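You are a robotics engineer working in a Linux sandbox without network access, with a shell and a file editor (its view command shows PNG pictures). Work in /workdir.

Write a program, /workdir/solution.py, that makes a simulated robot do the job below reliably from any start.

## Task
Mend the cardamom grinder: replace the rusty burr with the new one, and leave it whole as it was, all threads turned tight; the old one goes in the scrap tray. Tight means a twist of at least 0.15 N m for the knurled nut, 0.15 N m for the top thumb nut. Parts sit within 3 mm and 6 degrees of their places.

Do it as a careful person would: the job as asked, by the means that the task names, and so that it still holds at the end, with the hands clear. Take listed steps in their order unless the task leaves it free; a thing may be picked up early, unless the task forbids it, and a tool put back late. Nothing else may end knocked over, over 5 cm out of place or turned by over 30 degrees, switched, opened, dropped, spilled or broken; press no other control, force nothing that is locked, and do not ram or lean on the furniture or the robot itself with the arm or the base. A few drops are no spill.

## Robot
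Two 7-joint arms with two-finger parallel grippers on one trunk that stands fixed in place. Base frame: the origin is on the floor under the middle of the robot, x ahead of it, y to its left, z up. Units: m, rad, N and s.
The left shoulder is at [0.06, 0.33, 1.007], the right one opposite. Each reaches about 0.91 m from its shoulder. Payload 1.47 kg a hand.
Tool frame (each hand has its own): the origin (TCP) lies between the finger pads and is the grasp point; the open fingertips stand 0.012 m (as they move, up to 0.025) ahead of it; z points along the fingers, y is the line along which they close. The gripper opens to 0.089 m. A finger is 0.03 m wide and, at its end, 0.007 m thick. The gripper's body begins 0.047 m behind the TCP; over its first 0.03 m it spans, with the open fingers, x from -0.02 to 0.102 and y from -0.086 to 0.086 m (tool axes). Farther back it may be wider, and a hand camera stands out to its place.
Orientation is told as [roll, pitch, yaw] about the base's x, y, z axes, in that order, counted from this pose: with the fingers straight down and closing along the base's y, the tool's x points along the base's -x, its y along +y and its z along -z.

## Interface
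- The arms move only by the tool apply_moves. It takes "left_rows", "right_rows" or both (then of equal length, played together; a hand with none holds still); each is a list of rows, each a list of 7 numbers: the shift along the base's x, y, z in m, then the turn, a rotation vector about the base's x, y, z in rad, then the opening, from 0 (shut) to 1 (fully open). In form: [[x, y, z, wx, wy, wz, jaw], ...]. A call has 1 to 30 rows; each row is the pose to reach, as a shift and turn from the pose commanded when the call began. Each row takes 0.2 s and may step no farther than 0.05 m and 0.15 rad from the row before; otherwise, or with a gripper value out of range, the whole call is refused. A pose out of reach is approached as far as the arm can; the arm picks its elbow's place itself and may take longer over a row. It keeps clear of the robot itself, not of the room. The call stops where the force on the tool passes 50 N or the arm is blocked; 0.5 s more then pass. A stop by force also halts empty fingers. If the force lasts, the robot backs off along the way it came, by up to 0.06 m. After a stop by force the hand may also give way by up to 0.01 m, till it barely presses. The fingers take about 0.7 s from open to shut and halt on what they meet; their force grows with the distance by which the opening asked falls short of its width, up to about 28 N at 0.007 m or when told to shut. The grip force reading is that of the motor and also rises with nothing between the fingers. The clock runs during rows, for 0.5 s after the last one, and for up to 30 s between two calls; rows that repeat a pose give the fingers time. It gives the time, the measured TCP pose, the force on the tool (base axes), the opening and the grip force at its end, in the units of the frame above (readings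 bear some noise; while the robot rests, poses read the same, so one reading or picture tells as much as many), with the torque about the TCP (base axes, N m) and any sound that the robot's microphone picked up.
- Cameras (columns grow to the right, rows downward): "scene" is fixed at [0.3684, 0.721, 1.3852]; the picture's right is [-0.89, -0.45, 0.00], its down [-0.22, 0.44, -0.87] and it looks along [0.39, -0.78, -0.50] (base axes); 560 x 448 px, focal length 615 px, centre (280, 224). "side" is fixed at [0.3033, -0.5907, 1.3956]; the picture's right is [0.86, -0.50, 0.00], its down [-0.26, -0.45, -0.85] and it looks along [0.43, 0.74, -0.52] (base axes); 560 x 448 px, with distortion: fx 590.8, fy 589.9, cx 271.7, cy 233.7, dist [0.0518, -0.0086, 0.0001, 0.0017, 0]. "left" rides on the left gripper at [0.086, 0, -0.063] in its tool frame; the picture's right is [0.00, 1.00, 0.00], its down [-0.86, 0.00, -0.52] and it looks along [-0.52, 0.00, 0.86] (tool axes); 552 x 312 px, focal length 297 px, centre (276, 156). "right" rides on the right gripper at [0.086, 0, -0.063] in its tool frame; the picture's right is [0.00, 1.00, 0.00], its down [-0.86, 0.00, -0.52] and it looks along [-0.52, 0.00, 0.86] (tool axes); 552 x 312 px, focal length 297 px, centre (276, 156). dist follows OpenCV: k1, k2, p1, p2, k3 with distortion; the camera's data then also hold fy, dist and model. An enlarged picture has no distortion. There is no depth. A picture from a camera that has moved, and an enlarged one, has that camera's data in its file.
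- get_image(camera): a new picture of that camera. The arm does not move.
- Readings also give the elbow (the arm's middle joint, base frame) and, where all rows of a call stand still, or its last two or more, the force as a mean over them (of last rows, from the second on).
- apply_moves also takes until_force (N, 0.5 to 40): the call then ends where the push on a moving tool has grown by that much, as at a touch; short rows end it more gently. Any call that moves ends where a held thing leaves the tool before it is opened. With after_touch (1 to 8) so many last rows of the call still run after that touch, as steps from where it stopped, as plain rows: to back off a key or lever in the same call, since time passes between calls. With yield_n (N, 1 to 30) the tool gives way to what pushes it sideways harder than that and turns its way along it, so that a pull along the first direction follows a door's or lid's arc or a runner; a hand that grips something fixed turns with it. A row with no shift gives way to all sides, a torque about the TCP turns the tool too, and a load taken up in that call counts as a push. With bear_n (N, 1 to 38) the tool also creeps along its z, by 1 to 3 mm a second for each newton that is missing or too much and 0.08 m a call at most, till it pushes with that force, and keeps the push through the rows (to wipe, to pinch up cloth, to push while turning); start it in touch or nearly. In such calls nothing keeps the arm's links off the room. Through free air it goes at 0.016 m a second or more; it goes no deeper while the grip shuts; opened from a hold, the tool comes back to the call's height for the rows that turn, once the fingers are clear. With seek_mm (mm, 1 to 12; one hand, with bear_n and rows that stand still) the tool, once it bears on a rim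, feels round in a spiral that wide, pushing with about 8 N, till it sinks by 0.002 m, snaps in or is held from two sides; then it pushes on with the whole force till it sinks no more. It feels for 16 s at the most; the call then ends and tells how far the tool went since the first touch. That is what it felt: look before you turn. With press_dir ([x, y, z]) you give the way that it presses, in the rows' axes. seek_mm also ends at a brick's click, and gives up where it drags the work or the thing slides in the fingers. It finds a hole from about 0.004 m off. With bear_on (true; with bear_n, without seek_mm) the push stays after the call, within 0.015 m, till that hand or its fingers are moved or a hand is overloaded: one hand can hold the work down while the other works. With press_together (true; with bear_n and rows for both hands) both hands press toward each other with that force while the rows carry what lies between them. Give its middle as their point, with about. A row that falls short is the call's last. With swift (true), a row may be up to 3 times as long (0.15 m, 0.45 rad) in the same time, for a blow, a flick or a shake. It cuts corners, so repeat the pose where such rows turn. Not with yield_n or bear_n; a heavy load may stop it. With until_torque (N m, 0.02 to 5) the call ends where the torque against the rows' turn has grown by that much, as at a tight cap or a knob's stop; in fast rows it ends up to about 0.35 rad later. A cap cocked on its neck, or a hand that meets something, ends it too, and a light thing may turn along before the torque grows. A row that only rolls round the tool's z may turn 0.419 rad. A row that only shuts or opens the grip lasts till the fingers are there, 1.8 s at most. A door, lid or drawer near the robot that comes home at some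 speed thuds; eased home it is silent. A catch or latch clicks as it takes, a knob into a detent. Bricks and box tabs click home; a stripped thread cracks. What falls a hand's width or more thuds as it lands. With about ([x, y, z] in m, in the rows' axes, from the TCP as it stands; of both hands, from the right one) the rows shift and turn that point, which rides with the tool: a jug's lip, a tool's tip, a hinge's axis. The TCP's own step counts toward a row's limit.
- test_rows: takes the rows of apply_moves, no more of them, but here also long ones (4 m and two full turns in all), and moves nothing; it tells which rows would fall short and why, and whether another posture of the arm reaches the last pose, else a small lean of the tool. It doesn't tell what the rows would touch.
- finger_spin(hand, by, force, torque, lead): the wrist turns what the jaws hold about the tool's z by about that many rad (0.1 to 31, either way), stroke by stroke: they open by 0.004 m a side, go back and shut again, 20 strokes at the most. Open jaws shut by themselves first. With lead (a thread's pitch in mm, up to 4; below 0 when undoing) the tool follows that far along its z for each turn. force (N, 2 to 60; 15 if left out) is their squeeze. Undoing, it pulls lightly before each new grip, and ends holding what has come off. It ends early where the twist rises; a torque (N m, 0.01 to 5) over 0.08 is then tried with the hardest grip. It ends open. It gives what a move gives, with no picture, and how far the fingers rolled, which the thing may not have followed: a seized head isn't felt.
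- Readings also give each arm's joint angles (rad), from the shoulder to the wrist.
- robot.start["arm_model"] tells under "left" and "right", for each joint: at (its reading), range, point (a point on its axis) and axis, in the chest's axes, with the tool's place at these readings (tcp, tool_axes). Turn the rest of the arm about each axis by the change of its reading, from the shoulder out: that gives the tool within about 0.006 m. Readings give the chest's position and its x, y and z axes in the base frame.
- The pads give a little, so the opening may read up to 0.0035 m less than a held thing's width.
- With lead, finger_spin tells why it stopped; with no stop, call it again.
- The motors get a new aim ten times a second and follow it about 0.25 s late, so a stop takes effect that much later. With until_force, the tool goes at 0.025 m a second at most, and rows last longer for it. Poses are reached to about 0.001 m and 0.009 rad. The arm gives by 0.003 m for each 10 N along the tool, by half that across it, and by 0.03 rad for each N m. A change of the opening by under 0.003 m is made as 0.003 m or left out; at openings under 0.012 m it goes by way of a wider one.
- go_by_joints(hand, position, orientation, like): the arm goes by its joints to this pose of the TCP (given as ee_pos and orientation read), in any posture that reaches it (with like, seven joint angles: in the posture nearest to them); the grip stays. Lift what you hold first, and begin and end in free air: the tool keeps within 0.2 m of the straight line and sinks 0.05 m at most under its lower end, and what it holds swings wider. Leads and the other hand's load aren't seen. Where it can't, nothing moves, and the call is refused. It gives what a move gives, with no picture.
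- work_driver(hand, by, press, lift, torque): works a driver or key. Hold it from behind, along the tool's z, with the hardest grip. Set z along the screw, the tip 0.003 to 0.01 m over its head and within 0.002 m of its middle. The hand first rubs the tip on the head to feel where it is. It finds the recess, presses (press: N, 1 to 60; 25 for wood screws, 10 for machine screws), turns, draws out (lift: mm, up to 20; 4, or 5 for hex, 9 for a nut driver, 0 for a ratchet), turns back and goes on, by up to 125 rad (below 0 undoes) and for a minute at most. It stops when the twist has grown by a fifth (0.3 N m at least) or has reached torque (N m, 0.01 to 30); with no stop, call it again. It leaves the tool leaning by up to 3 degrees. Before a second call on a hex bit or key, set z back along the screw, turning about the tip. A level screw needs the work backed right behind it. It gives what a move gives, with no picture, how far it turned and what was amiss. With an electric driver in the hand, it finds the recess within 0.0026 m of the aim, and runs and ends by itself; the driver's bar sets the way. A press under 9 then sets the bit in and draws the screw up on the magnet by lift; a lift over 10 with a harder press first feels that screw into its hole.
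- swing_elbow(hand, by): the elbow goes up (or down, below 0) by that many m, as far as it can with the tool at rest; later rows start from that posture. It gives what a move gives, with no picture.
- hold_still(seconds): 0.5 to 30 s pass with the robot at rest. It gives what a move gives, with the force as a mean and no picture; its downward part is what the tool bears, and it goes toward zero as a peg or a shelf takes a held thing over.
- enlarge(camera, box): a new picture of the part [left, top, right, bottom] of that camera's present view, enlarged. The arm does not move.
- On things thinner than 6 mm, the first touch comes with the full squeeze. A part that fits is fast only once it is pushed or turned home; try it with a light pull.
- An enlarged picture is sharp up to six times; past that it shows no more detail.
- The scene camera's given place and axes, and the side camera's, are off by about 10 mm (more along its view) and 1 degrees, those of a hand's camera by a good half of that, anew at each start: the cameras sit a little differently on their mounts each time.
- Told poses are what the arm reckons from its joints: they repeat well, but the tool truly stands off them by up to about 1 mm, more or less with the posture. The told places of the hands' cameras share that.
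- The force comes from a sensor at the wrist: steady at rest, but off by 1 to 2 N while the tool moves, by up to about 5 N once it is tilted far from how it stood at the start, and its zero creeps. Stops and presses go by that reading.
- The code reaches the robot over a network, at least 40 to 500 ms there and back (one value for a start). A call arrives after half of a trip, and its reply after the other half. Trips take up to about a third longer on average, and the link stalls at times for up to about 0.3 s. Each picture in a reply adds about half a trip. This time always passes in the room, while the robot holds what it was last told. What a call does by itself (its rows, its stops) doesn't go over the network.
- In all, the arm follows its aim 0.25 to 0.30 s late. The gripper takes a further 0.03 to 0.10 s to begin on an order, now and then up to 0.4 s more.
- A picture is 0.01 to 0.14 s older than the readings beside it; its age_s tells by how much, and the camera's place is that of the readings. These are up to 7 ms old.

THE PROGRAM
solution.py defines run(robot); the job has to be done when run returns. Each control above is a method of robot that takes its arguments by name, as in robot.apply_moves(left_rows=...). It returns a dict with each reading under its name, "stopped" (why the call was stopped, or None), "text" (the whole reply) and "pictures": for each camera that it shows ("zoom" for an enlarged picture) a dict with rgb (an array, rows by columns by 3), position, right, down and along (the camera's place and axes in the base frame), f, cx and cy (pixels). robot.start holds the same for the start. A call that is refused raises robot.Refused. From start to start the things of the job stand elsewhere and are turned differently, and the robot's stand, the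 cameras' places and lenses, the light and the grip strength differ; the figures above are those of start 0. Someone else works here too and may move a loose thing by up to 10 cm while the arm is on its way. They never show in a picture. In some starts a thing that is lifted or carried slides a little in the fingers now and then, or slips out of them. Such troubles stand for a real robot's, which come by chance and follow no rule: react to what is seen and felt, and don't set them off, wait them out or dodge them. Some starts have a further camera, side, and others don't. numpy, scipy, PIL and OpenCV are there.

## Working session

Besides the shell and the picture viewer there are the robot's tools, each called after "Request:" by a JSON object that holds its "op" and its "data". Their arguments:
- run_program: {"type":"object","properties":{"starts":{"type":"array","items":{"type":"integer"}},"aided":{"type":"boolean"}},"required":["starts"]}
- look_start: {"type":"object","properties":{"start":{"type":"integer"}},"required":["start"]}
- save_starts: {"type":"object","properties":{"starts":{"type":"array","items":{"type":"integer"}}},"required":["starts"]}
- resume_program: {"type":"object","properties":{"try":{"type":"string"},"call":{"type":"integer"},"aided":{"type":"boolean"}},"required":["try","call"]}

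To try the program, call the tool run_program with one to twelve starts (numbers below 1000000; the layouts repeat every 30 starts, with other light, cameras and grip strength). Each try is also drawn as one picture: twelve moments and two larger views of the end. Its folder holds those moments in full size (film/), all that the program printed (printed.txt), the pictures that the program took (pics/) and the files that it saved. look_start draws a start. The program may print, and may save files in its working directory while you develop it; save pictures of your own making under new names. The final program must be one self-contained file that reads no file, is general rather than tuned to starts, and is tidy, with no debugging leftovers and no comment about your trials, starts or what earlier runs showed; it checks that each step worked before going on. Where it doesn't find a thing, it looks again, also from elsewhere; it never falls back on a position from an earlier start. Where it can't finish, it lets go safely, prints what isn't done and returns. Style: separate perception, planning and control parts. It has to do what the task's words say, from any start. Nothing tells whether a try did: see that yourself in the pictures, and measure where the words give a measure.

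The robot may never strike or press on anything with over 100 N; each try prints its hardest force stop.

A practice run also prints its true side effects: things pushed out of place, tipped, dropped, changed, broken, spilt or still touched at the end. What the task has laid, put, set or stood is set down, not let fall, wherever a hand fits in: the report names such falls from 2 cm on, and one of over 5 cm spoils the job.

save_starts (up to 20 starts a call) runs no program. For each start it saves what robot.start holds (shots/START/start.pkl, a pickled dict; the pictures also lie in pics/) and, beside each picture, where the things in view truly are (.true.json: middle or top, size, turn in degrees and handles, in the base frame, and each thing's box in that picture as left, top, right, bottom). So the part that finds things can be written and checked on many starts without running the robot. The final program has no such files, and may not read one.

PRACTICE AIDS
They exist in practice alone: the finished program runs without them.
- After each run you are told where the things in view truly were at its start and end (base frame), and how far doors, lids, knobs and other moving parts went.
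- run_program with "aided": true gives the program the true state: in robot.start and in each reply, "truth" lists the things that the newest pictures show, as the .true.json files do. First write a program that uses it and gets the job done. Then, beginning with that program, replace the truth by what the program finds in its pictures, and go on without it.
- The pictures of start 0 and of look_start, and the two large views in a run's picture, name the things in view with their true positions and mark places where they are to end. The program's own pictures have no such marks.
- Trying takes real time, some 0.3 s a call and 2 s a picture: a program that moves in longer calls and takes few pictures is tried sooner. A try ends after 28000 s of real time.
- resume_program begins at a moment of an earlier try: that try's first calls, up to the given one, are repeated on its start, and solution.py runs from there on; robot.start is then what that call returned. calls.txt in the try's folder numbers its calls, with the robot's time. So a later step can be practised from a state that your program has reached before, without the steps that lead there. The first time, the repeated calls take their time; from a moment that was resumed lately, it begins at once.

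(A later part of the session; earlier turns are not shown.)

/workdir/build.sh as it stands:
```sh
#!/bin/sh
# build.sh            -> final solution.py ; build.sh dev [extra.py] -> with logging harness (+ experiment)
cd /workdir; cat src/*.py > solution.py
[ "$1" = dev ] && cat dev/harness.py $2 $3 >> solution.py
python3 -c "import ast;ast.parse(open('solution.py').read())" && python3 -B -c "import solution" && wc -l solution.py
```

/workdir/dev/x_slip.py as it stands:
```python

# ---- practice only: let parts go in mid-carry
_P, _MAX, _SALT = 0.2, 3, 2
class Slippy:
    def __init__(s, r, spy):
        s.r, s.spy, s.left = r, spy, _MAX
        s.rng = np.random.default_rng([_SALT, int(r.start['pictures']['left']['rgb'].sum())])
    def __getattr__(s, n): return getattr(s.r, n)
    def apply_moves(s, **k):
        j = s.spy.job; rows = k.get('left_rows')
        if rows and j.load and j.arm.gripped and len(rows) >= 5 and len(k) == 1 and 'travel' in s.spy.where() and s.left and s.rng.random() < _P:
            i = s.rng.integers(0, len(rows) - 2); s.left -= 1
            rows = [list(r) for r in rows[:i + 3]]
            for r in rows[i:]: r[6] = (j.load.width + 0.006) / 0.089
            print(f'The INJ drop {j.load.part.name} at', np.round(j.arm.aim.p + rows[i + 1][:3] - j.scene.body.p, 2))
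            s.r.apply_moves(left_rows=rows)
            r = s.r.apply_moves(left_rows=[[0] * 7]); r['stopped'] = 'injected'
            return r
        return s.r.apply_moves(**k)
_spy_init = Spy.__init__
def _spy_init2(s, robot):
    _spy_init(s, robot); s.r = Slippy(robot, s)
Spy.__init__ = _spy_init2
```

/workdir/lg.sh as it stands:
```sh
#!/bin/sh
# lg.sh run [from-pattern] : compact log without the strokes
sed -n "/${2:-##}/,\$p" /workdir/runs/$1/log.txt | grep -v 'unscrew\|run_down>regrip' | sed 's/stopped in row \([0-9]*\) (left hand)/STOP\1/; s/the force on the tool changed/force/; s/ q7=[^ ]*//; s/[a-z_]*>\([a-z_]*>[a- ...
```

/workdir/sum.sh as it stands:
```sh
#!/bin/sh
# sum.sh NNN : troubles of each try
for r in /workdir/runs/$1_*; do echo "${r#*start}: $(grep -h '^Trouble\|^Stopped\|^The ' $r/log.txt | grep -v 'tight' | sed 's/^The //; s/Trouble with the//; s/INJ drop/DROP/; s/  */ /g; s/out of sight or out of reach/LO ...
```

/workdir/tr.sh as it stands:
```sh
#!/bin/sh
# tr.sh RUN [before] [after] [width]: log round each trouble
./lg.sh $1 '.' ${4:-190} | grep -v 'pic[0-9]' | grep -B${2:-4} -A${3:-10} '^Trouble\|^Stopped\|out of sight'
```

```bash
cd /workdir && cat src/40_planning.py
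```

```text
# ======================================================================================
# Planning
# ======================================================================================

WRIST_RANGE = 2.85
HOVER = 0.070
OVER_SHAFT = SHAFT_TOP + 0.007
STRAIGHT_DOWN = 0.543
LEANS = (-0.3, 1.0)


def spare_reach(points, heading, lean):
    """How much farther the arm could stretch with the TCP at these points."""
    along = Pose(np.zeros(3), heading, lean).frame.R[:, 2]
    to_wrist = points - 0.247 * along - SHOULDER
    ahead = to_wrist @ along
    aside = np.sqrt((to_wrist ** 2).sum(-1) - ahead ** 2)
    return 0.6475 - np.hypot(ahead, aside - 0.076)


def within_reach(pose):
    """The pose, drawn towards the shoulder as far as it must be."""
    for _ in range(100):
        if spare_reach(*pose) >= 0:
            break
        pose = pose.shifted(-0.002 * level(azimuth(pose.p)))
    return pose


def wrist_angle(heading, point):
    return wrap(heading - np.arctan2(point[..., 1] - SHOULDER[1], point[..., 0] - SHOULDER[0]))


def wrist_limit(lean):
    return WRIST_RANGE if abs(lean) < 0.25 else 1.75


def easiest(heading, point):
    """The heading, give or take full turns, that twists the wrist least."""
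    return azimuth(point) + float(wrist_angle(heading, point))


def pinch(point, width, heading, lean):
    """The pose with the fingertips round an upright line, their lowest corners at this point."""
    tool = Pose(np.zeros(3), heading, lean).frame
    pad = tool.out(np.array([-0.013 * np.clip(lean / 0.5, -1, 1), 0.0, finger_reach(width)]))
    pad[2] = -finger_reach(width) * np.cos(lean) - FINGER_HALF * abs(np.sin(lean))
    return Pose(point - pad, heading, lean)


def grasp_pose(part, foot, heading, lean):
    """The pose to grip an upright part as the shaft needs it."""
    return pinch(foot + UP * part.grip, part.width, heading, lean)


class Load(namedtuple('Load', 'part in_hand width serves', defaults=[True])):
    """A part between the jaws: its frame in the tool's, the width that they close on, and
    whether this hold serves to put it on the shaft."""

    @classmethod
    def usual(cls, part, lean):
        return cls(part, grasp_pose(part, np.zeros(3), 0.0, lean).frame.inverse(), part.width)

    @property
    def lean(self):
        """The lean that holds it about upright or, if the hand has none for that, on its side."""
        if abs(self.in_hand.R[1, 2]) > 0.7:
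            return 0.15
        wanted = float(np.arctan2(self.in_hand.R[0, 2], -self.in_hand.R[2, 2]))
        if abs(wanted - np.clip(wanted, *LEANS)) > 0.6:
            wanted -= np.sign(wanted) * np.pi / 2
        return float(np.clip(wanted, *LEANS))

    @property
    def askew(self):
        """Its yaw from the tool's heading."""
        return (self.pose(np.zeros(3), 0.0).frame * self.in_hand).yaw if self.part.period else 0.0

    @property
    def points(self):
        return np.vstack([hand_points(self.width), self.in_hand.out(self.part.surface)])

    def pose(self, foot, heading):
        """The pose that has the part's foot there."""
        pose = Pose(np.zeros(3), heading, self.lean)
        return pose.shifted(foot - pose.frame.out(self.in_hand.p))

    def resting_pose(self, place, heading):
        """The pose in which the part, or else the hand, touches the ground at this place."""
        pose = self.pose(place, heading)
        return pose.shifted(UP * (place[2] - pose.frame.out(self.points)[:, 2].min()))


def lookouts(middle):
    """Poses from which the camera looks straight down at the work, first from over its middle."""
    for x, y, height in ((-0.07, 0.0, 0.60), (0.06, 0.10, 0.42), (0.04, -0.12, 0.42),
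                         (-0.10, 0.22, 0.45), (-0.10, -0.20, 0.45)):
        pose = Pose(np.zeros(3), 0.0, STRAIGHT_DOWN)
        yield within_reach(pose.shifted(middle + [x, y, height] - pose.frame.out(CAMERA_IN_TOOL.p)))


def calibration_poses(body):
    """Poses well over the grinder that see it with the hand turned every way."""
    heading = azimuth(body.p)
    upright = within_reach(Pose(body.p + UP * 0.235 - 0.02 * level(heading), heading, 0.0))
    return [Pose(body.p + UP * 0.245, heading, 0.75), upright,
            upright._replace(heading=heading + 2.1), upright._replace(heading=heading - 2.1)]


@lru_cache(maxsize=64)
def hand_points(opening):
    return surface_of(HAND + finger_solids(opening))


def underside(points):
    """The lowest of the points in each narrow upright column."""
    points = points[np.argsort(points[:, 2])]
    columns = np.floor(points[:, :2] / 0.005).astype(int) @ [1000, 1]
    return points[np.unique(columns, return_index=True)[1]]


class Terrain:
    """A map of heights. What lies beside and behind the mat is unknown, so it counts as high."""
    CELL, CELLS = 0.002, 560

    def __init__(self, scene, things, known=0.05):
        self.corner = scene.mat.p[:2] - self.CELL * self.CELLS / 2
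        self.top = scene.mat.p[2]
        self.heights = np.full((self.CELLS, self.CELLS), self.top + 0.19, np.float32)
        self.grown = {}
        corners = scene.mat.out(lattice([-1, 1], [-1, 1], [0]) * [*(scene.mat_halves + known), 0])
        self.heights[self.covered(np.vstack([corners, corners - [0.5, 0, 0]]))] = -np.inf
        self.heights[:self.cells(corners)[:, 0].min()] = -np.inf
        self.heights = np.maximum(self.heights, self.top - MAT_THICKNESS)
        self.add(scene.mat.out(lattice([-1, 1], [-1, 1], [0]) * [*scene.mat_halves, 0]))
        for thing in things:
            for solid in thing.solids:
                self.add(thing.frame.out(solid.surface))

    def cells(self, points):
        return np.clip(((points[..., :2] - self.corner) / self.CELL).astype(np.int32),
                       0, self.CELLS - 1)

    def covered(self, points):
        mask = np.zeros(self.heights.shape, np.uint8)
        cv2.fillConvexPoly(mask, cv2.convexHull(self.cells(points)[:, ::-1].copy()), 1)
        return mask > 0

    def add(self, points):
        np.maximum(self.heights, points[:, 2].max(), out=self.heights, where=self.covered(points))

    def lift(self, cloud, places, margin):
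        """How far the cloud of points must rise from each place to clear all by a level margin."""
        if margin not in self.grown:
            size = 2 * int(round(margin / self.CELL)) + 1
            disc = cv2.getStructuringElement(cv2.MORPH_ELLIPSE, (size, size))
            self.grown[margin] = cv2.dilate(self.heights, disc)
        cells = self.cells(places[..., None, :] + cloud)
        under = self.grown[margin][cells[..., 0], cells[..., 1]]
        return (under - cloud[:, 2]).max(-1) - places[..., 2]

    def room(self, points, pose):
        """The level margin that the tool's points have in this pose, or -1 if they touch."""
        cloud = underside(pose.frame.out(points) - pose.p)
        return next((margin for margin in (0.014, 0.010, 0.006, 0.004, 0.002)
                     if self.lift(cloud, pose.p, margin) <= 0), -1.0)


def plan_path(terrain, points, start, goal, margin, gap):
    """Poses from start to goal that keep the tool's points clear, in one arch that is kept low."""
    stride = max(apart(start.p, goal.p), 0.08 * abs(goal.heading - start.heading),
                 0.15 * abs(goal.lean - start.lean))
    if stride < 0.004:
        return [goal]
    shares = span(0, 1, 0.008 / stride)
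    poses = [start.towards(goal, s).at_height(min(start.p[2], goal.p[2])) for s in shares]
    for clearance in (gap, 0.0):
        lifts = [terrain.lift(pose.frame.out(points) - pose.p, pose.p, margin) for pose in poses]
        needed = np.array([pose.p[2] + max(0, lift + clearance) for pose, lift in zip(poses, lifts)]
                          + [start.p[2], goal.p[2]])
        where = np.array([*shares, 0, 1]) * stride
        heights = np.array([(needed - 3 * np.abs(where - here)).max() for here in where[:-2]])
        heights = np.minimum(np.maximum.accumulate(heights),
                             np.maximum.accumulate(heights[::-1])[::-1])
        poses = [within_reach(pose.at_height(z)) for pose, z in zip(poses, heights)]
    return poses + [goal]


def shaft_headings(scene, part, yaw):
    """Headings to hold a part on the shaft with; the jaws lie across a crank's arm or a bar."""
    if not part.period:
        return [azimuth(scene.body.p)]
    turned = [easiest(yaw + angle, scene.body.p) for angle in np.arange(0, 6, part.period)]
    return turned if abs(turned[0] - azimuth(scene.body.p)) < 2.0 else turned[::-1]


def plan_shaft_grasp(scene, part, frame):
    """The grasp of a part on the shaft with which the arm can also lift it off."""
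    grasps = [grasp_pose(part, frame.p, heading, lean) for lean in part.leans
              for heading in shaft_headings(scene, part, frame.yaw)]
    rise = UP * (scene.body.p[2] + OVER_SHAFT - frame.p[2])
    return max(grasps, key=lambda grasp: min(0.002, spare_reach(*grasp.shifted(rise))))


def plan_cranking(frame, knob, angle):
    """The poses that hold a crank's knob while it is turned by an angle."""
    frames = [frame.moved(spin=UP * angle * share) for share in span(0, 1, 0.05 / abs(angle))]
    points = [frame.out(np.array([knob.x, 0, knob.low + 0.004])) for frame in frames]
    twist = (wrist_angle(frame.yaw, points[0]) + np.pi / 2) % np.pi - np.pi / 2
    headings = azimuth(points[0]) + twist + np.linspace(0, angle, len(points))
    ways = [[pinch(point, knob.width, heading, lean) for point, heading in zip(points, headings)]
            for lean in (0.0, 0.15, 0.3, 0.45)]
    return max(ways, key=lambda way: min(0.015, *(spare_reach(*pose) for pose in way)))


def holds_on(part, frame):
    """The handles of a loose part, each with the headings that suit it and points for the tips.

    A round part that lies on its side can also be gripped by its ends.
    """
    rising = frame.R[2, 2]
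    for handle in part.handles:
        if abs(rising) > 0.9:
            point = frame.out(np.array([handle.x, 0, handle.low if rising > 0 else handle.high]))
            yield handle, frame.yaw + np.arange(-12, 12) * np.pi / 12, [point]
        else:
            line = lattice([handle.x], [0], span(handle.low - 0.012, handle.high + 0.012, 0.004))
            yield handle, part.bearing(frame) + np.array([0, np.pi]), frame.out(line) - UP * 0.012
    if abs(rising) < 0.3 and not part.period:
        yield (Handle(0.0, 0.0, part.height, part.height),
               part.bearing(frame) + np.array([-0.5, 0.5]) * np.pi,
               [frame.out(UP * part.height / 2) - UP * 0.008])


def ways_to_grip(part, frame, lean):
    """Poses that have a handle of a loose part between the jaws, each with that handle and
    with how far it is off the middle of the pads."""
    ground = frame.out(part.surface)[:, 2].min()
    leans = {lean, -0.3, -0.15, 0.0, 0.15, 0.3, 0.45, 0.66, 0.85}
    for handle, headings, points in holds_on(part, frame):
        offsets = (0.0, -0.008, 0.008) if len(points) == 1 else (0.0,)
        for point, heading, any_lean, offset in product(points, headings, leans, offsets):
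            twist = np.clip(wrist_angle(heading, point), -WRIST_RANGE, WRIST_RANGE)
            if abs(twist) <= wrist_limit(any_lean):
                heading = azimuth(point) + twist
                tips = np.array([*point[:2], max(point[2], ground + 1.5 * MM)])
                pose = pinch(tips + offset * level(heading), handle.width, heading, any_lean)
                yield pose, handle, offset


def purchase(load, handle):
    """The length of the handle that the pads cover; 0 if the fingers foul the rest of the part."""
    surface = load.in_hand.out(load.part.surface)
    for opening in (handle.width + 0.004, handle.width + SLACK):
        if any(solid.holds(surface).any() for solid in HAND + finger_solids(opening)):
            return 0.0
    x, _, z = load.in_hand.out(lattice([handle.x], [0], span(handle.low, handle.high, MM))).T
    return MM * np.count_nonzero((np.abs(x) < FINGER_HALF) & (z < finger_reach(handle.width)))


Pick = namedtuple('Pick', 'pose handle serves')


def plan_pick(scene, part, lean):
    """The best grasp of a loose part: the usual one with this lean, if that can be had.

    Its heading is the part's yaw, if that serves, so that the part goes back as it came.
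    """
    frame, choices = scene.loose[part], []
    for pose, handle, offset in ways_to_grip(part, frame, lean):
        load = Load(part, pose.frame.inverse() * frame, handle.width)
        covered = spare_reach(*pose.shifted(UP * 0.02)) > 0.002 and purchase(load, handle)
        if covered < 0.005 or scene.bars(pose):
            continue
        askew = abs(wrap(pose.heading - frame.yaw))
        usual = (handle is part.handles[0] and pose.lean == lean and frame.tilt < 0.2
                 and not offset and not (part.period and np.sin(askew) > 0.3))
        landing = load.resting_pose(np.zeros(3), 0.0).frame * load.in_hand
        fall = landing.out(part.surface)[:, 2].min()
        merit = (0.012 * usual + 0.5 * min(covered, 0.008) - 0.015 * landing.tilt - fall
                 - 0.001 * abs(pose.heading - azimuth(pose.p)) - 0.002 * askew * (frame.tilt < 0.2)
                 - 0.01 * np.sin(askew) * bool(part.period) - 0.002 * abs(pose.lean - lean)
                 - 0.002 * (handle is not part.handles[0]) - 0.5 * abs(offset))
        choices.append((merit, Pick(pose, handle, usual)))
    for known in (0.05, 0.09, 0.15, 0.25):
        terrain = Terrain(scene, scene.obstacles(without=[part]), known)
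        best_merit, best = -np.inf, None
        for merit, pick in sorted(choices, key=lambda choice: -choice[0]):
            if merit + 0.010 > best_merit:
                room = min(0.010, terrain.room(hand_points(pick.handle.width + SLACK), pick.pose))
                if room > 0 and merit + room > best_merit:
                    best_merit, best = merit + room, pick
        if best:
            return best
    return None


Spot = namedtuple('Spot', 'foot yaw')


def best_spot(terrain, loads, feet, costs, gap, margin, keep_clear=()):
    """The cheapest of these places that has room for the part, and for the hand in each hold."""
    best_cost, best = np.inf, None
    part = loads[0].part
    low = [cloud[cloud[:, 2] < feet[0, 2] + part.height + 0.005, :2] for cloud in keep_clear]
    for yaw in np.arange(-np.pi, np.pi, np.pi / 10):
        cost, hands = costs, []
        for load in loads:
            pose = load.resting_pose(np.zeros(3), yaw - load.askew)
            twist = np.abs(wrist_angle(pose.heading, feet))
            easy = ((twist < wrist_limit(pose.lean) - 0.2)
                    & (spare_reach(feet + pose.p + UP * 0.05, pose.heading, pose.lean) > 0.006))
            cost = np.where(easy, cost + 0.02 * twist, np.inf)
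            hands.append(underside(pose.frame.out(hand_points(load.width + SLACK))))
        shape = underside(Frame.upright(np.zeros(3), yaw).out(part.surface))
        fit = np.flatnonzero(cost < best_cost)
        for cloud, clearance in [(shape, gap)] + [(hand, margin) for hand in hands]:
            fit = fit[terrain.lift(cloud, feet[fit], clearance) <= 0.5 * MM]
        for index in fit[np.argsort(cost[fit])]:
            outline = (shape + feet[index])[:, None, :2]
            if all(np.all(np.linalg.norm(outline - cloud, axis=2) > margin) for cloud in low):
                best_cost, best = cost[index], Spot(feet[index], yaw)
                break
    return best


def parking_costs(scene, part, feet):
    """Near the grinder is good. The limit of reach is bad, and so is the table's brink,
    above all for the nuts, which roll if they fall."""
    far = np.maximum(0, np.linalg.norm((feet - SHOULDER)[:, :2], axis=1) - 0.66)
    brink = np.maximum(0, scene.mat.p[0] - feet[:, 0])
    return (np.linalg.norm(feet - scene.body.p, axis=1) + 0.5 * far
            + (2.0 if part.pitch else 0.5) * brink)


def plan_parking(scene, held, leans):
    """A spot on the mat for the held part, which leaves room for the others that leans lists.

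    At each spot the hand, with that part's lean, is clear of the parts that come off earlier.
    """
    feet = scene.mat.out(lattice(*(span(-h, h, 0.01) for h in scene.mat_halves), [0.0]))
    stripped = copy(scene)
    stripped.stack = {}
    pick = NEW_BURR in scene.loose and plan_pick(stripped, NEW_BURR, NEW_BURR.leans[0])
    for_burr = [underside(pick.pose.frame.out(hand_points(NEW_BURR.opening)))] if pick else []
    orders = (sorted(leans, key=lambda part: -part.seat),
              sorted(leans, key=lambda part: -part.width - part.radius))
    spacings = (0.030, 0.014), (0.022, 0.010), (0.014, 0.008), (0.008, 0.004)
    for (gap, margin), order in product(spacings, orders):
        spots, taken = {}, {}
        for part in order:
            gone = [other for other in leans if other.seat >= part.seat]
            parked = [Thing(other.solids, Frame.upright(*spots[other]))
                      for other in spots if other in gone]
            keep_clear = for_burr + [taken[other] for other in spots if other not in gone]
            terrain = Terrain(scene, scene.obstacles(without=gone) + parked)
            inner = feet[scene.on_mat(feet, gap + min(part.radius, 0.03))]
            loads = [held] * (part is held.part) + [Load.usual(part, leans[part])]
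            spot = spots[part] = best_spot(terrain, loads, inner, parking_costs(scene, part, inner),
                                           gap, margin, keep_clear)
            if spot is None:
                break
            taken[part] = underside(loads[-1].pose(*spot).frame.out(loads[-1].points))
        else:
            return spots[held.part]
    return None


def plan_scrapping(scene, held):
    """A spot for the held part in the tray."""
    across = span(-0.024, 0.024, 0.006)
    feet = scene.tray.out(lattice(across, across, [TRAY_FLOOR]))
    costs = 3 * np.linalg.norm(feet - scene.tray.p, axis=1)
    terrain = Terrain(scene, scene.obstacles())
    spots = (best_spot(terrain, [held], feet, costs, 0.008, margin) for margin in (0.010, 0.004))
    return next((spot for spot in spots if spot), None)
```

```bash
cd /workdir && ./build.sh dev dev/x_slip.py
```

```text
2358 solution.py
```

Request:
{"op": "run_program", "data": {"starts": [144,148,137,248], "aided": true}}

```text
start 144: the program ran to its end; ended at 710 s after 364 calls; force stops 0; side effects: none; picture: runs/040_start144/film.png
truly, at the start (base frame, m): cardamom grinder body middle [0.626, 0.118, 0.82], turned -67.0 degrees; new burr middle [0.612, -0.025, 0.752], turned 31.0 degrees; grinding ring middle [0.626, 0.118, 0.816], turned -67.0 degrees; grinder hopper middle [0.626, 0.118, 0.842], turned -67.0 degrees; grinder crank middle [0.623, 0.088, 0.896], turned -97.0 degrees; knurled nut middle [0.626, 0.118, 0.876], turned -67.0 degrees; top thumb nut middle [0.626, 0.118, 0.903], turned -67.0 degrees; rusty burr middle [0.626, 0.118, 0.82], turned -67.0 degrees; scrap top [0.711, -0.072, 0.741], turned -87.0 degrees; dry tag middle [0.56, -0.368, 0.767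], turned 0.0 degrees; clean tag middle [0.56, -0.408, 0.767], turned 0.0 degrees; tag block middle [0.56, -0.388, 0.735], turned -90.0 degrees; scrap tray middle [0.711, -0.072, 0.748], turned -87.0 degrees
truly, at the end (base frame, m): cardamom grinder body middle [0.627, 0.118, 0.82], turned -67.0 degrees; new burr middle [0.627, 0.118, 0.82], turned 62.0 degrees; grinding ring middle [0.627, 0.118, 0.816], turned -67.0 degrees; grinder hopper middle [0.627, 0.118, 0.842], turned -67.0 degrees; grinder crank middle [0.624, 0.088, 0.896], turned -94.0 degrees; knurled nut middle [0.627, 0.118, 0.876], turned -158.0 degrees; top thumb nut middle [0.627, 0.118, 0.903], turned 65.0 degrees; rusty burr middle [0.711, -0.07, 0.756], turned -82.0 degrees; scrap top [0.711, -0.072, 0.741], turned -87.0 degrees; clean tag middle [0.56, -0.408, 0.767], turned 0.0 degrees; dry tag middle [0.56, -0.368, 0.767], turned 0.0 degrees; tag block middle [0.56, -0.388, 0.735], turned -90.0 degrees
The thumb nut is tight: 0.23 N m.
The grinder is mended.
t =709.6

start 148: the program ran to its end; ended at 217 s after 161 calls; force stops 0; side effects: none; picture: runs/040_start148/film.png
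truly, at the start (base frame, m): cardamom grinder body middle [0.619, 0.122, 0.82], turned -105.0 degrees; new burr middle [0.718, 0.0, 0.752], turned -16.0 degrees; grinding ring middle [0.619, 0.122, 0.816], turned -105.0 degrees; grinder hopper middle [0.619, 0.122, 0.842], turned -105.0 degrees; grinder crank middle [0.598, 0.101, 0.896], turned -135.0 degrees; knurled nut middle [0.619, 0.122, 0.876], turned -105.0 degrees; top thumb nut middle [0.619, 0.122, 0.903], turned -105.0 degrees; rusty burr middle [0.619, 0.122, 0.82], turned -105.0 degrees; scrap top [0.705, -0.085, 0.741], turned -90.0 degrees; dry tag middle [0.56, -0.368, 0.767], turned 0.0 degrees
truly, at the end (base frame, m): cardamom grinder body middle [0.619, 0.122, 0.82], turned -105.0 degrees; new burr middle [0.718, 0.0, 0.752], turned -16.0 degrees; grinding ring middle [0.619, 0.122, 0.816], turned -105.0 degrees; grinder hopper middle [0.619, 0.122, 0.842], turned -105.0 degrees; grinder crank middle [0.689, 0.244, 0.752], turned -18.0 degrees; knurled nut middle [0.619, 0.122, 0.876], turned -105.0 degrees; top thumb nut middle [0.619, 0.151, 0.871], turned 177.0 degrees; rusty burr middle [0.619, 0.122, 0.82], turned -105.0 degrees; scrap top [0.705, -0.085, 0.741], turned -90.0 degrees; clean tag middle [0.56, -0.408, 0.767], turned 0.0 degrees; dry tag middle [0.56, -0.368, 0.767], turned 0.0 degrees; tag block middle [0.56, -0.388, 0.735], turned -90.0 degrees
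Stopped: the knurled nut gave trouble again and again.
Not done: scrap the rusty burr, fit the new burr, fit the grinding ring, fit the hopper, fit the knurled nut, t =217.2

start 137: the program ran to its end; ended at 614 s after 296 calls; force stops 0; side effects: none; picture: runs/040_start137/film.png
truly, at the start (base frame, m): cardamom grinder body middle [0.692, 0.242, 0.82], turned -74.0 degrees; new burr middle [0.628, -0.023, 0.752], turned 64.0 degrees; grinding ring middle [0.692, 0.242, 0.816], turned -74.0 degrees; grinder hopper middle [0.692, 0.242, 0.842], turned -74.0 degrees; grinder crank middle [0.685, 0.212, 0.896], turned -104.0 degrees; knurled nut middle [0.692, 0.242, 0.876], turned -74.0 degrees; top thumb nut middle [0.692, 0.242, 0.903], turned -74.0 degrees; rusty burr middle [0.692, 0.242, 0.82], turned -74.0 degrees; scrap top [0.748, -0.022, 0.741], turned -92.0 degrees; small tea glass middle [0.61, 0.505, 0.764], turned -90.0 degrees; small tea glass middle [0.61, 0.59, 0.764], turned -90.0 degrees
truly, at the end (base frame, m): cardamom grinder body middle [0.692, 0.242, 0.82], turned -74.0 degrees; new burr middle [0.628, -0.023, 0.752], turned 64.0 degrees; grinding ring middle [0.692, 0.242, 0.816], turned -74.0 degrees; grinder hopper middle [0.688, 0.099, 0.766], turned -73.0 degrees; grinder crank middle [0.727, 0.116, 0.745], turned -79.0 degrees; knurled nut middle [0.756, 0.367, 0.742], turned 176.0 degrees; top thumb nut middle [0.697, 0.389, 0.747], turned 109.0 degrees; rusty burr middle [0.692, 0.242, 0.82], turned -74.0 degrees; scrap top [0.748, -0.022, 0.741], turned -92.0 degrees; clean tag middle [0.61, -0.358, 0.767], turned 0.0 degrees; dry tag middle [0.61, -0.318, 0.767], turned 0.0 degrees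; tag block middle [0.61, -0.338, 0.735], turned -90.0 degrees
Stopped: the crank cannot be got at.
Not done: scrap the rusty burr, fit the new burr, fit the grinding ring, fit the hopper, fit the knurled nut, t =613.6

start 248: the program ran to its end; ended at 839 s after 438 calls; force stops 0; side effects: none; picture: runs/040_start248/film.png
truly, at the start (base frame, m): cardamom grinder body middle [0.694, 0.139, 0.82], turned -56.0 degrees; new burr middle [0.622, -0.139, 0.752], turned 96.0 degrees; grinding ring middle [0.694, 0.139, 0.816], turned -56.0 degrees; grinder hopper middle [0.694, 0.139, 0.842], turned -56.0 degrees; grinder crank middle [0.696, 0.109, 0.896], turned -86.0 degrees; knurled nut middle [0.694, 0.139, 0.876], turned -56.0 degrees; top thumb nut middle [0.694, 0.139, 0.903], turned -56.0 degrees; rusty burr middle [0.694, 0.139, 0.82], turned -56.0 degrees; scrap top [0.755, -0.13, 0.741], turned -90.0 degrees
truly, at the end (base frame, m): cardamom grinder body middle [0.696, 0.14, 0.82], turned -56.0 degrees; new burr middle [0.696, 0.14, 0.82], turned 97.0 degrees; grinding ring middle [0.696, 0.14, 0.816], turned -56.0 degrees; grinder hopper middle [0.697, 0.14, 0.842], turned -56.0 degrees; grinder crank middle [0.699, 0.11, 0.896], turned -86.0 degrees; knurled nut middle [0.696, 0.14, 0.876], turned 123.0 degrees; top thumb nut middle [0.696, 0.14, 0.903], turned 90.0 degrees; rusty burr middle [0.755, -0.127, 0.756], turned -72.0 degrees; scrap top [0.755, -0.13, 0.741], turned -90.0 degrees; clean tag middle [0.61, -0.458, 0.767], turned 0.0 degrees; dry tag middle [0.61, -0.418, 0.767], turned 0.0 degrees; tag block middle [0.61, -0.438, 0.735], turned -90.0 degrees
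The thumb nut is tight: 0.22 N m.
The grinder is mended.
t =838.6
```

```bash
cd /workdir && ./sum.sh 040 && ./tr.sh 040_start148 3 6 170 | head -90
```

```text
137: DROP crank at [-.01 -.1 .12]  crank slip.  crank slip.  crank slip.  crank slip. crank is LOST.  knurled nut: the place for it had changed. DROP hopper at [-.01 -.09 .15]  hopper slip. Stopped: the crank cannot be got at. 
144: DROP knurled nut at [-. .03 .19]  knurled nut slip. grinder is mended. 
148: DROP thumb nut at [.01 .05 .17]  thumb nut slip. thumb nut is LOST.  knurled nut: the fingers met something.  knurled nut: the fingers met something.  knurled nut: the fingers met something.  knurled nut: the fingers met something.  knurled nut: the fingers met something.  knurled nut: the fingers met something.  knurled nut: the fingers met something. Stopped: the knurled nut gave trouble again and again. 
248: DROP hopper at [-.02 -.04 .24]  hopper slip.  hopper slip.  crank slip. DROP crank at [-.04 -.08 .13]  crank slip. grinder is mended. 
 plan_parking Spot(foot=array([.6597 .2542 .7353]) yaw=np.float64(-.3141592653589793))
The INJ drop thumb nut at [.01 .05 .17]
63 t=119.1 set_down>travel r20 p=[.6274 .1774 .9015] F=[-.2 .0 .1] Mz=.01 w=.0 b nut[.621 .153 .872]y178t13 cpu=1.4
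Trouble with the thumb nut: it left the fingers.
64 t=120.4 recover>open r1 p=[.6273 .1774 .9015] F=[-.4 .2 -.1] Mz=.01 w=.0367 
65 t=121.3 recover>rise r1 p=[.6273 .1774 .9015] F=[-.3 .1 -.1] Mz=.01 w=.0367 
66 t=124.4 sight_on_shaft>travel r12 p=[.6187 .1212 .944] F=[.1 -.1 -.1] Mz=.01 w=.0367 
 track sup=.80 n=445
 track sup=.13 n=85
 track sup=.25 n=85
--
 track sup=.76 n=455
 track sup=.97 n=59
 find_loose sup=.54 n=35
The thumb nut is out of sight or out of reach.
## remove crank call 92
 ~ body e=[-.8 -1.3 -1.7] yaw=74.6/-105.0 tilt=.0/0 
93 t=150.4 sight_on_shaft>travel r19 p=[.6187 .1202 .9447] F=[-.1 .0 -.2] Mz=.01 w=.0349 cpu=.9
 track sup=.85 n=508
 track sup=.97 n=70
 track sup=.97 n=70
--
 ~ knurled nut stack e=[-. .2 -1.1] yaw=74.7/-105.0 tilt=.2/0 [ -. -.2 134.4]
108 t=170.1 take_off>reach_down r2 p=[.6191 .122 .9068] F=[-.3 .5 .0] Mz=.01 w=.046 
109 t=171.4 reach_down>lower r4 p=[.6195 .1218 .9049] F=[-.2 .0 -.2] Mz=.02 w=.046 b nut[.621 .152 .872]y178t13 STOP3: force 
Trouble with the knurled nut: the fingers met something.
110 t=172.4 recover>open r1 p=[.6195 .1218 .9048] F=[-.5 .0 -.1] Mz=.02 w=.0592 b nut[.62 .152 .872]y177t12 
111 t=173.3 recover>rise r1 p=[.6188 .1218 .9156] F=[-.1 .2 -.2] Mz=.02 w=.0592 
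112 t=174.7 sight_on_shaft>travel r1 p=[.6193 .122 .9434] F=[-.3 .0 -.3] Mz=.01 w=.046 
 track sup=.86 n=514
 track sup=.88 n=85
 ~ body e=[-.5 -.1 -1.6] yaw=74.7/-105.0 tilt=.1/0 
--
 ~ knurled nut stack e=[-.4 -.1 -1.2] yaw=74.8/-105.0 tilt=.0/0 [ . -.2 134.3]
116 t=177.0 take_off>reach_down r2 p=[.6184 .1211 .9071] F=[-.4 .2 .1] Mz=.01 w=.046 
117 t=178.3 reach_down>lower r4 p=[.6185 .121 .9046] F=[-.2 -.2 1.2] Mz=.0 w=.046 b nut[.62 .152 .871]y177t12 STOP3: force 
Trouble with the knurled nut: the fingers met something.
118 t=179.4 recover>open r1 p=[.6184 .121 .9045] F=[.1 -.2 -.2] Mz=.01 w=.0592 b nut[.62 .152 .872]y177t12 
119 t=180.2 recover>rise r1 p=[.6182 .1211 .9156] F=[.0 -.1 -.2] Mz=.01 w=.0592 
120 t=181.6 sight_on_shaft>travel r1 p=[.6186 .1209 .9436] F=[-.3 .1 -.4] Mz=.02 w=.046 
 track sup=.88 n=514
 track sup=.85 n=86
 ~ body e=[-.5 -.2 -1.8] yaw=74.7/-105.0 tilt=.1/0 
--
 ~ knurled nut stack e=[-.2 .1 -1.4] yaw=74.8/-105.0 tilt=.2/0 [ -. -.2 134.4]
124 t=184.1 take_off>reach_down r2 p=[.6188 .1217 .9071] F=[.2 .0 .0] Mz=.02 w=.046 
125 t=185.4 reach_down>lower r4 p=[.6186 .1208 .9045] F=[-.5 -.4 .5] Mz=.02 w=.046 b nut[.62 .152 .871]y177t12 STOP4: force 
Trouble with the knurled nut: the fingers met something.
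126 t=186.5 recover>open r1 p=[.6187 .1212 .9044] F=[-.2 -.2 .0] Mz=.01 w=.0588 b nut[.62 .152 .872]y177t12 
127 t=187.4 recover>rise r1 p=[.6185 .1214 .916] F=[-.5 -.1 -.5] Mz=.0 w=.0588 
128 t=188.8 sight_on_shaft>travel r1 p=[.6188 .121 .9442] F=[-.2 .1 -.3] Mz=.01 w=.046 
 track sup=.86 n=513
 track sup=.85 n=86
 ~ body e=[-.4 -. -1.7] yaw=74.8/-105.0 tilt=.1/0 
--
 ~ knurled nut stack e=[-.3 .1 -1.5] yaw=74.7/-105.0 tilt=.2/0 [ . -.2 134.3]
132 t=191.1 take_off>reach_down r2 p=[.6187 .1214 .9077] F=[.0 -.3 -.1] Mz=.01 w=.046 
133 t=192.4 reach_down>lower r4 p=[.6189 .1213 .9048] F=[-.4 .3 .1] Mz=.02 w=.046 b nut[.62 .152 .871]y177t12 STOP4: force 
Trouble with the knurled nut: the fingers met something.
134 t=193.5 recover>open r1 p=[.6189 .1213 .9047] F=[-.2 .0 -.2] Mz=.02 w=.0588 b nut[.621 .152 .872]y177t12 
135 t=194.3 recover>rise r1 p=[.6189 .1216 .9161] F=[-.1 -.1 -.3] Mz=.01 w=.0588 
136 t=195.2 sight_on_shaft>travel r1 p=[.6193 .1218 .943] F=[.5 .0 -.2] Mz=.0 w=.046 
 track sup=.87 n=514
 track sup=.84 n=85
 ~ body e=[-.4 -.2 -1.4] yaw=74.8/-105.0 tilt=.1/0 
--
 ~ knurled nut stack e=[-.2 . -1.4] yaw=74.7/-105.0 tilt=.3/0 [ -. -.2 134.3]
140 t=197.5 take_off>reach_down r2 p=[.6183 .1216 .907] F=[-.3 -.5 .1] Mz=.01 w=.046 
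141 t=198.8 reach_down>lower r4 p=[.618 .1216 .9048] F=[-.3 -.2 1.7] Mz=.02 w=.046 b nut[.62 .152 .871]y177t12 STOP3: force 
Trouble with the knurled nut: the fingers met something.
142 t=199.8 recover>open r1 p=[.618 .1216 .9047] F=[-.3 -.1 .1] Mz=.01 w=.0588 b nut[.62 .152 .872]y177t12 
143 t=200.9 recover>rise r1 p=[.6185 .1209 .9164] F=[.0 -.1 -.2] Mz=.01 w=.0592 
144 t=201.8 sight_on_shaft>travel r1 p=[.6182 .1218 .9442] F=[-.1 .0 -.5] Mz=.0 w=.046 
 track sup=.88 n=515
 track sup=.88 n=86
 ~ body e=[-.5 -.2 -1.7] yaw=74.7/-105.0 tilt=.1/0 
--
 ~ knurled nut stack e=[-.1 . -1.2] yaw=74.7/-105.0 tilt=.3/0 [ -. -.2 134.4]
148 t=204.1 take_off>reach_down r2 p=[.6184 .1207 .9077] F=[-.1 -.2 .0] Mz=.0 w=.046 
149 t=205.4 reach_down>lower r4 p=[.618 .1214 .9047] F=[-.4 -.3 .9] Mz=.02 w=.046 b nut[.62 .151 .871]y177t12 STOP3: force 
Trouble with the knurled nut: the fingers met something.
150 t=206.4 recover>open r1 p=[.618 .1214 .9046] F=[-.4 -.2 .1] Mz=.01 w=.0592 b nut[.62 .151 .871]y177t12 
151 t=207.5 recover>rise r1 p=[.6181 .1217 .9165] F=[.2 .2 -.3] Mz=.0 w=.0592 
152 t=208.8 sight_on_shaft>travel r1 p=[.6185 .1212 .9442] F=[-.3 -.1 -.1] Mz=-.01 w=.046 
 track sup=.88 n=513
 track sup=.87 n=86
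 ~ body e=[-.5 -. -1.7] yaw=74.7/-105.0 tilt=.1/0 
--
 ~ knurled nut stack e=[-.3 .2 -1.3] yaw=74.7/-105.0 tilt=.2/0 [ . -.2 134.3]
156 t=211.2 take_off>reach_down r2 p=[.6189 .1208 .9076] F=[.5 -.1 -.1] Mz=.0 w=.046 
```

View /workdir/runs/040_start148/film.png

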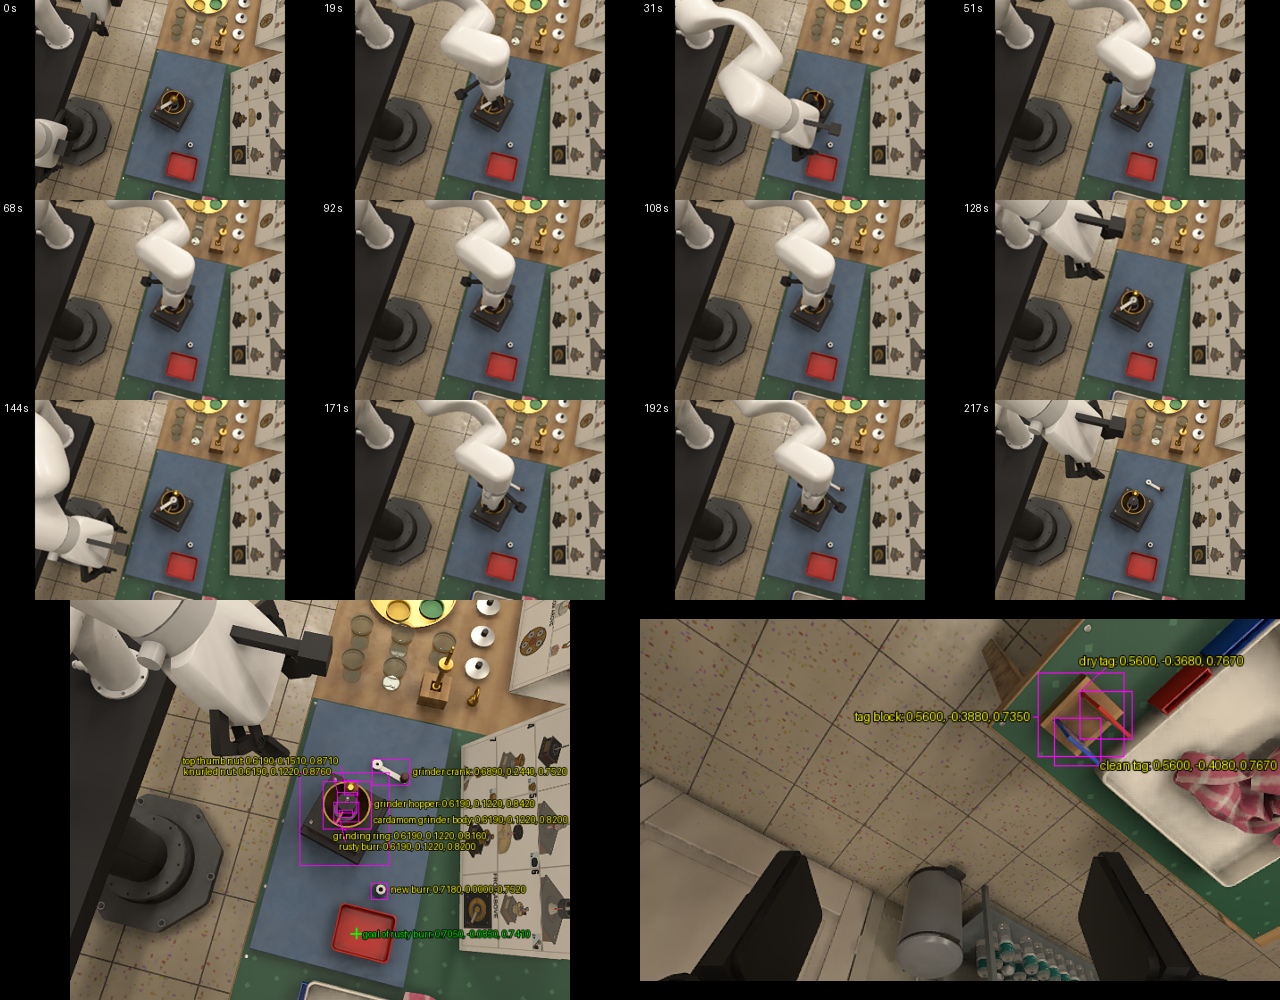

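```bash
cd /workdir && ./lg.sh 040_start137 'INJ drop crank' 175 | grep -v 'pic[0-9]\| track sup' | head -120
```

```text
The INJ drop crank at [-.01 -.1 .12]
75 t=142.7 set_down>travel r13 p=[.6778 .1256 .8566] F=[-.1 .3 .7] Mz=.0 w=.0 crank[.699 .13 .747]y-28t90 cpu=1.7
Trouble with the crank: it left the fingers.
76 t=144.0 recover>open r1 p=[.6778 .1256 .8567] F=[.0 .2 .6] Mz=.0 w=.0348 
77 t=144.9 recover>rise r1 p=[.6779 .1256 .8588] F=[.0 .3 .7] Mz=.0 w=.0348 
78 t=147.7 sight_on_shaft>travel r10 p=[.6922 .2416 .945] F=[-.1 .1 .5] Mz=.0 w=.0348 
 ~ body e=[ .4 -.2 -.4] yaw=-74.1/-74.0 tilt=.1/0 
80 t=151.8 overviews>travel r15 p=[.5872 .1703 1.238] F=[-.4 .6 1.1] Mz=-.05 w=.0885 
 find_loose sup=.88 n=165
 pick (array([.718 .097 .766]) np.float64(-2.06) -.3 .0176 False)
 ~ body e=[ .2 -.8 -.6] yaw=-74.2/-74.0 tilt=.0/0 
 ~ crank e=[-.2 -.2 -.8] yaw=-28.0/-28.0 tilt=90.3/90 
85 t=161.0 pick_up>travel r17 p=[.7179 .0971 .8348] F=[-.5 .7 .0] Mz=-.04 w=.03 cpu=4.3
 ~ crank e=[-.1 .2 -.8] yaw=-28.0/-28.0 tilt=89.8/90 
87 t=162.3 pick_up>reach_down r2 p=[.7175 .0977 .7867] F=[-.5 .5 .1] Mz=-.03 w=.03 
88 t=164.4 reach_down>lower r7 p=[.7171 .0978 .7669] F=[-.8 .7 -.1] Mz=-.05 w=.03 
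89 t=165.7 pick_up>shut_on r1 p=[.717 .0976 .7668] F=[-.8 .7 -.1] Mz=-.04 w=.0168 crank[.698 .131 .747]y-28t90 
 ~ load crank [-28.1 63. 28.3] e=[ .4 -.5 -.8] yaw=-28.0/-28.0 tilt=89.8/90
90 t=167.2 remove>pick_up r4 p=[.7173 .0978 .8166] F=[-.7 .4 -.1] Mz=-.04 w=.0 crank[.699 .13 .747]y-26t90 STOP4: the held thing left the tool; 
Trouble with the crank: it left the fingers.
91 t=168.5 recover>open r1 p=[.7172 .0979 .8165] F=[-.8 .8 -.1] Mz=-.05 w=.0348 
92 t=171.2 sight_on_shaft>travel r7 p=[.6907 .2416 .9454] F=[.0 .5 .5] Mz=.0 w=.0348 
 ~ body e=[ .5 -.5 -.6] yaw=-74.1/-74.0 tilt=.1/0 
94 t=176.0 overviews>travel r15 p=[.588 .1712 1.2383] F=[-.6 .6 1.0] Mz=-.05 w=.0885 
 find_loose sup=.91 n=170
 pick (array([.72 .097 .766]) np.float64(-2.02) -.3 .0176 False)
 ~ body e=[ .6 -.6 -.6] yaw=-74.0/-74.0 tilt=.0/0 
 ~ crank e=[ .2 -.9 -.5] yaw=-25.7/-26.0 tilt=89.7/90 
99 t=186.3 pick_up>travel r17 p=[.7186 .097 .8352] F=[-.7 .7 .2] Mz=-.04 w=.03 cpu=4.6
 ~ crank e=[ .5 -.4 . ] yaw=-25.9/-26.0 tilt=89.3/90 
101 t=187.6 pick_up>reach_down r2 p=[.7191 .0971 .7873] F=[-.6 .5 .4] Mz=-.04 w=.03 
102 t=189.7 reach_down>lower r7 p=[.719 .0975 .7677] F=[-.7 .7 -.2] Mz=-.04 w=.03 
103 t=191.0 pick_up>shut_on r1 p=[.7188 .0972 .7676] F=[-.9 .7 -.1] Mz=-.03 w=.0168 
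 ~ load crank [-27.9 63. 29. ] e=[ .2 -.3 . ] yaw=-25.9/-26.0 tilt=89.3/90
104 t=192.4 remove>pick_up r4 p=[.7192 .0972 .8168] F=[-.7 .8 -1.3] Mz=-.05 w=.0168 crank[.699 .13 .796]y-26t90 
 pick (array([ .623 -.021 .786]) np.float64(-.38) .66 .018000000000000002 True)
 plan_parking Spot(foot=array([.6257 .3515 .7364]) yaw=np.float64(1.5707963267948966))
105 t=195.1 set_down>travel r23 p=[.705 .1308 .8565] F=[-.5 .5 .0] Mz=-.01 w=.0 crank[.718 .131 .747]y-47t90 STOP4: the held thing left the tool; cpu=1.3
Trouble with the crank: it left the fingers.
106 t=196.2 recover>open r1 p=[.7055 .1314 .8565] F=[-.5 .9 .0] Mz=-.02 w=.0348 
107 t=198.1 sight_on_shaft>travel r5 p=[.6907 .2408 .9452] F=[.0 .8 .5] Mz=.0 w=.0348 
 ~ body e=[ .7 -.7 .2] yaw=-74.1/-74.0 tilt=.1/0 
109 t=203.0 overviews>travel r15 p=[.5875 .1695 1.2384] F=[-.8 .5 1.2] Mz=-.04 w=.0887 
 find_loose sup=.91 n=153
 pick (array([.726 .093 .764]) np.float64(-2.39) -.15 .0176 False)
 ~ body e=[ .9 -.3 -.6] yaw=-73.8/-74.0 tilt=.0/0 
 ~ crank e=[ .5 -.8 -1. ] yaw=-47.0/-47.0 tilt=92.1/90 
114 t=211.8 pick_up>travel r19 p=[.7255 .0922 .8333] F=[-.3 .2 .6] Mz=-.01 w=.0307 cpu=3.3
 ~ crank e=[ .8 -.4 -.2] yaw=-46.8/-47.0 tilt=90.5/90 
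116 t=213.9 pick_up>reach_down r2 p=[.7258 .0931 .7864] F=[-.4 .4 .3] Mz=-.02 w=.0307 
117 t=216.0 reach_down>lower r7 p=[.7259 .0927 .7661] F=[-.3 .6 .5] Mz=-.01 w=.0307 
118 t=217.1 pick_up>shut_on r1 p=[.7258 .093 .7658] F=[-.5 .5 .3] Mz=-.02 w=.0173 crank[.719 .131 .747]y-47t90 
 ~ load crank [-32.1 62.9 21.5] e=[ . -.6 -.2] yaw=-46.8/-47.0 tilt=90.5/90
119 t=218.6 remove>pick_up r4 p=[.7258 .0929 .8162] F=[-.3 .3 .2] Mz=-.02 w=.0 crank[.718 .119 .745]y-66t160 STOP4: the held thing left the tool; 
Trouble with the crank: it left the fingers.
120 t=219.9 recover>open r1 p=[.7259 .0929 .8162] F=[-.4 .5 .3] Mz=-.02 w=.0348 crank[.715 .118 .745]y-71t164 
121 t=222.2 sight_on_shaft>travel r7 p=[.692 .2422 .9455] F=[.1 .9 .4] Mz=.0 w=.0348 
 ~ body e=[ .7 -.6 .1] yaw=-74.0/-74.0 tilt=.1/0 
123 t=226.3 overviews>travel r15 p=[.588 .1702 1.2393] F=[-.6 .8 1.7] Mz=-.05 w=.0887 crank[.717 .118 .745]y-68t164 
 find_loose sup=.45 n=154
 ~ body e=[ .7 -.8 -.6] yaw=-73.8/-74.0 tilt=.0/0 
128 t=234.3 overviews>travel r9 p=[.718 .2706 1.0586] F=[-.7 .3 1.3] Mz=-.04 w=.0887 cpu=4.7
 find_loose sup=.19 n=26
 ~ body e=[ .7 -.5 -.6] yaw=-73.9/-74.0 tilt=.0/0 
133 t=244.1 overviews>travel r7 p=[.6966 .0507 1.0584] F=[-.3 1.1 1.3] Mz=-.09 w=.0887 cpu=6.9
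 find_loose sup=.44 n=16
 ~ body e=[ .5 -.6 -.6] yaw=-74.1/-74.0 tilt=.0/0 
138 t=252.9 overviews>travel r11 p=[.557 .3907 1.088] F=[-.9 .1 1.2] Mz=-.03 w=.0887 cpu=5.1
 find_loose sup=.73 n=102
 pick (array([.742 .096 .763]) np.float64(.38) .0 .022 False)
 ~ body e=[-.2 -.5 -.6] yaw=-74.1/-74.0 tilt=.0/0 
 ~ crank e=[9.2 4.8 1.5] yaw=112.0/-68.0 tilt=89.5/164 
143 t=262.1 pick_up>travel r15 p=[.7385 .0958 .8301] F=[-.4 .1 -.7] Mz=.0 w=.0352 cpu=4.5
 find_loose sup=.50 n=46
145 t=269.4 overviews>travel r13 p=[.5881 .1703 1.2372] F=[-.6 .6 1.4] Mz=-.05 w=.0885 cpu=2.9
 find_loose sup=.47 n=58
 ~ body e=[ .4 -.8 -.6] yaw=-74.0/-74.0 tilt=.0/0 
150 t=278.9 overviews>travel r9 p=[.7178 .27 1.0594] F=[-.6 .8 1.2] Mz=-.07 w=.0885 cpu=5.3
 find_loose sup=.30 n=66
 ~ body e=[ .2 -.2 -.6] yaw=-73.9/-74.0 tilt=.0/0 
155 t=288.9 overviews>travel r7 p=[.6979 .05 1.0589] F=[-1.0 .6 .9] Mz=-.06 w=.0885 cpu=6.3
 find_loose sup=.47 n=15
 ~ body e=[ .6 -.7 -.6] yaw=-74.0/-74.0 tilt=.0/0 
160 t=299.0 overviews>travel r11 p=[.5583 .3891 1.0883] F=[-.7 .5 .9] Mz=-.05 w=.0885 cpu=5.6
 find_loose sup=.72 n=61
 pick (array([.705 .105 .764]) np.float64(-2.75) -.15 .022 False)
 ~ body e=[ .1 -.5 -.6] yaw=-74.1/-74.0 tilt=.0/0 
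 ~ crank e=[-15.9 18.1 1.1] yaw=112.4/-68.0 tilt=90.7/164 
165 t=310.0 pick_up>travel r23 p=[.7037 .1044 .8344] F=[-.3 .5 .6] Mz=-.01 w=.0345 cpu=4.2
 find_loose sup=.54 n=133
167 t=321.4 overviews>travel r22 p=[.5867 .17 1.2378] F=[-.7 .6 1.2] Mz=-.06 w=.0887 cpu=5.5
 find_loose sup=.45 n=153
 ~ body e=[ .1 -.8 -.6] yaw=-74.0/-74.0 tilt=.0/0 
172 t=331.0 overviews>travel r9 p=[.7174 .2689 1.0587] F=[-.8 .8 .8] Mz=-.07 w=.0887 cpu=5.5
 find_loose sup=.35 n=48
 ~ body e=[ .4 -.4 -.6] yaw=-73.9/-74.0 tilt=.0/0 
177 t=338.3 overviews>travel r7 p=[.6974 .05 1.0584] F=[-.7 .6 1.2] Mz=-.05 w=.0887 cpu=4.4
 find_loose sup=.62 n=8
 ~ body e=[ .4 -1.3 -.6] yaw=-74.0/-74.0 tilt=.0/0 
182 t=347.4 overviews>travel r11 p=[.558 .3914 1.0887] F=[-.7 .6 1.1] Mz=-.05 w=.0887 cpu=4.5
 find_loose sup=.59 n=91
 ~ body e=[ .1 -.4 -.6] yaw=-74.0/-74.0 tilt=.0/0 
187 t=356.2 overviews>travel r12 p=[.5572 -.0294 1.0879] F=[-.6 .8 1.0] Mz=-.07 w=.0887 cpu=4.1
 find_loose sup=.40 n=120
The crank is out of sight or out of reach.
## remove knurled nut call 191
 ~ body e=[-.2 -.3 -.6] yaw=-73.3/-74.0 tilt=.0/0 
192 t=363.5 sight_on_shaft>travel r12 p=[.6903 .2421 .9447] F=[-.2 .5 .3] Mz=.03 w=.0465 cpu=3.4
 ~ body e=[ .8 .5 -.7] yaw=-74.0/-74.0 tilt=.1/0 
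 ~ knurled nut stack e=[ .6 .4 -.5] yaw=-74.0/-74.0 tilt=.4/0 [ .1 .1 134.3]
194 t=365.6 take_off>reach_down r2 p=[.6924 .2418 .9083] F=[.0 .7 .1] Mz=.0 w=.0465 
195 t=367.1 reach_down>lower r4 p=[.6918 .2419 .8968] F=[-.1 .7 .1] Mz=.0 w=.0465 
 ~ load knurled nut [ .5 . 26.6] e=[ .2 .8 -.8] yaw=127.8/-74.0 tilt=.0/0
213 t=436.4 remove>take_off r3 p=[.6914 .2423 .9364] F=[-.3 .7 -.5] Mz=.0 w=.0315 d nut[.692 .242 .915]y-74t0 
 pick (array([ .623 -.021 .786]) np.float64(-.38) .66 .018000000000000002 True)
 plan_parking Spot(foot=array([.6968 .0998 .7364]) yaw=np.float64(-.3141592653589793))
214 t=442.3 set_down>travel r21 p=[.6761 .1063 .8258] F=[-.2 .5 -.8] Mz=.01 w=.0315 d nut[.676 .106 .804]y141t0 cpu=1.0
 ground_flaws 20
Trouble with the knurled nut: the place for it had changed.
 pick (array([ .623 -.021 .786]) np.float64(-.38) .66 .018000000000000002 True)
```

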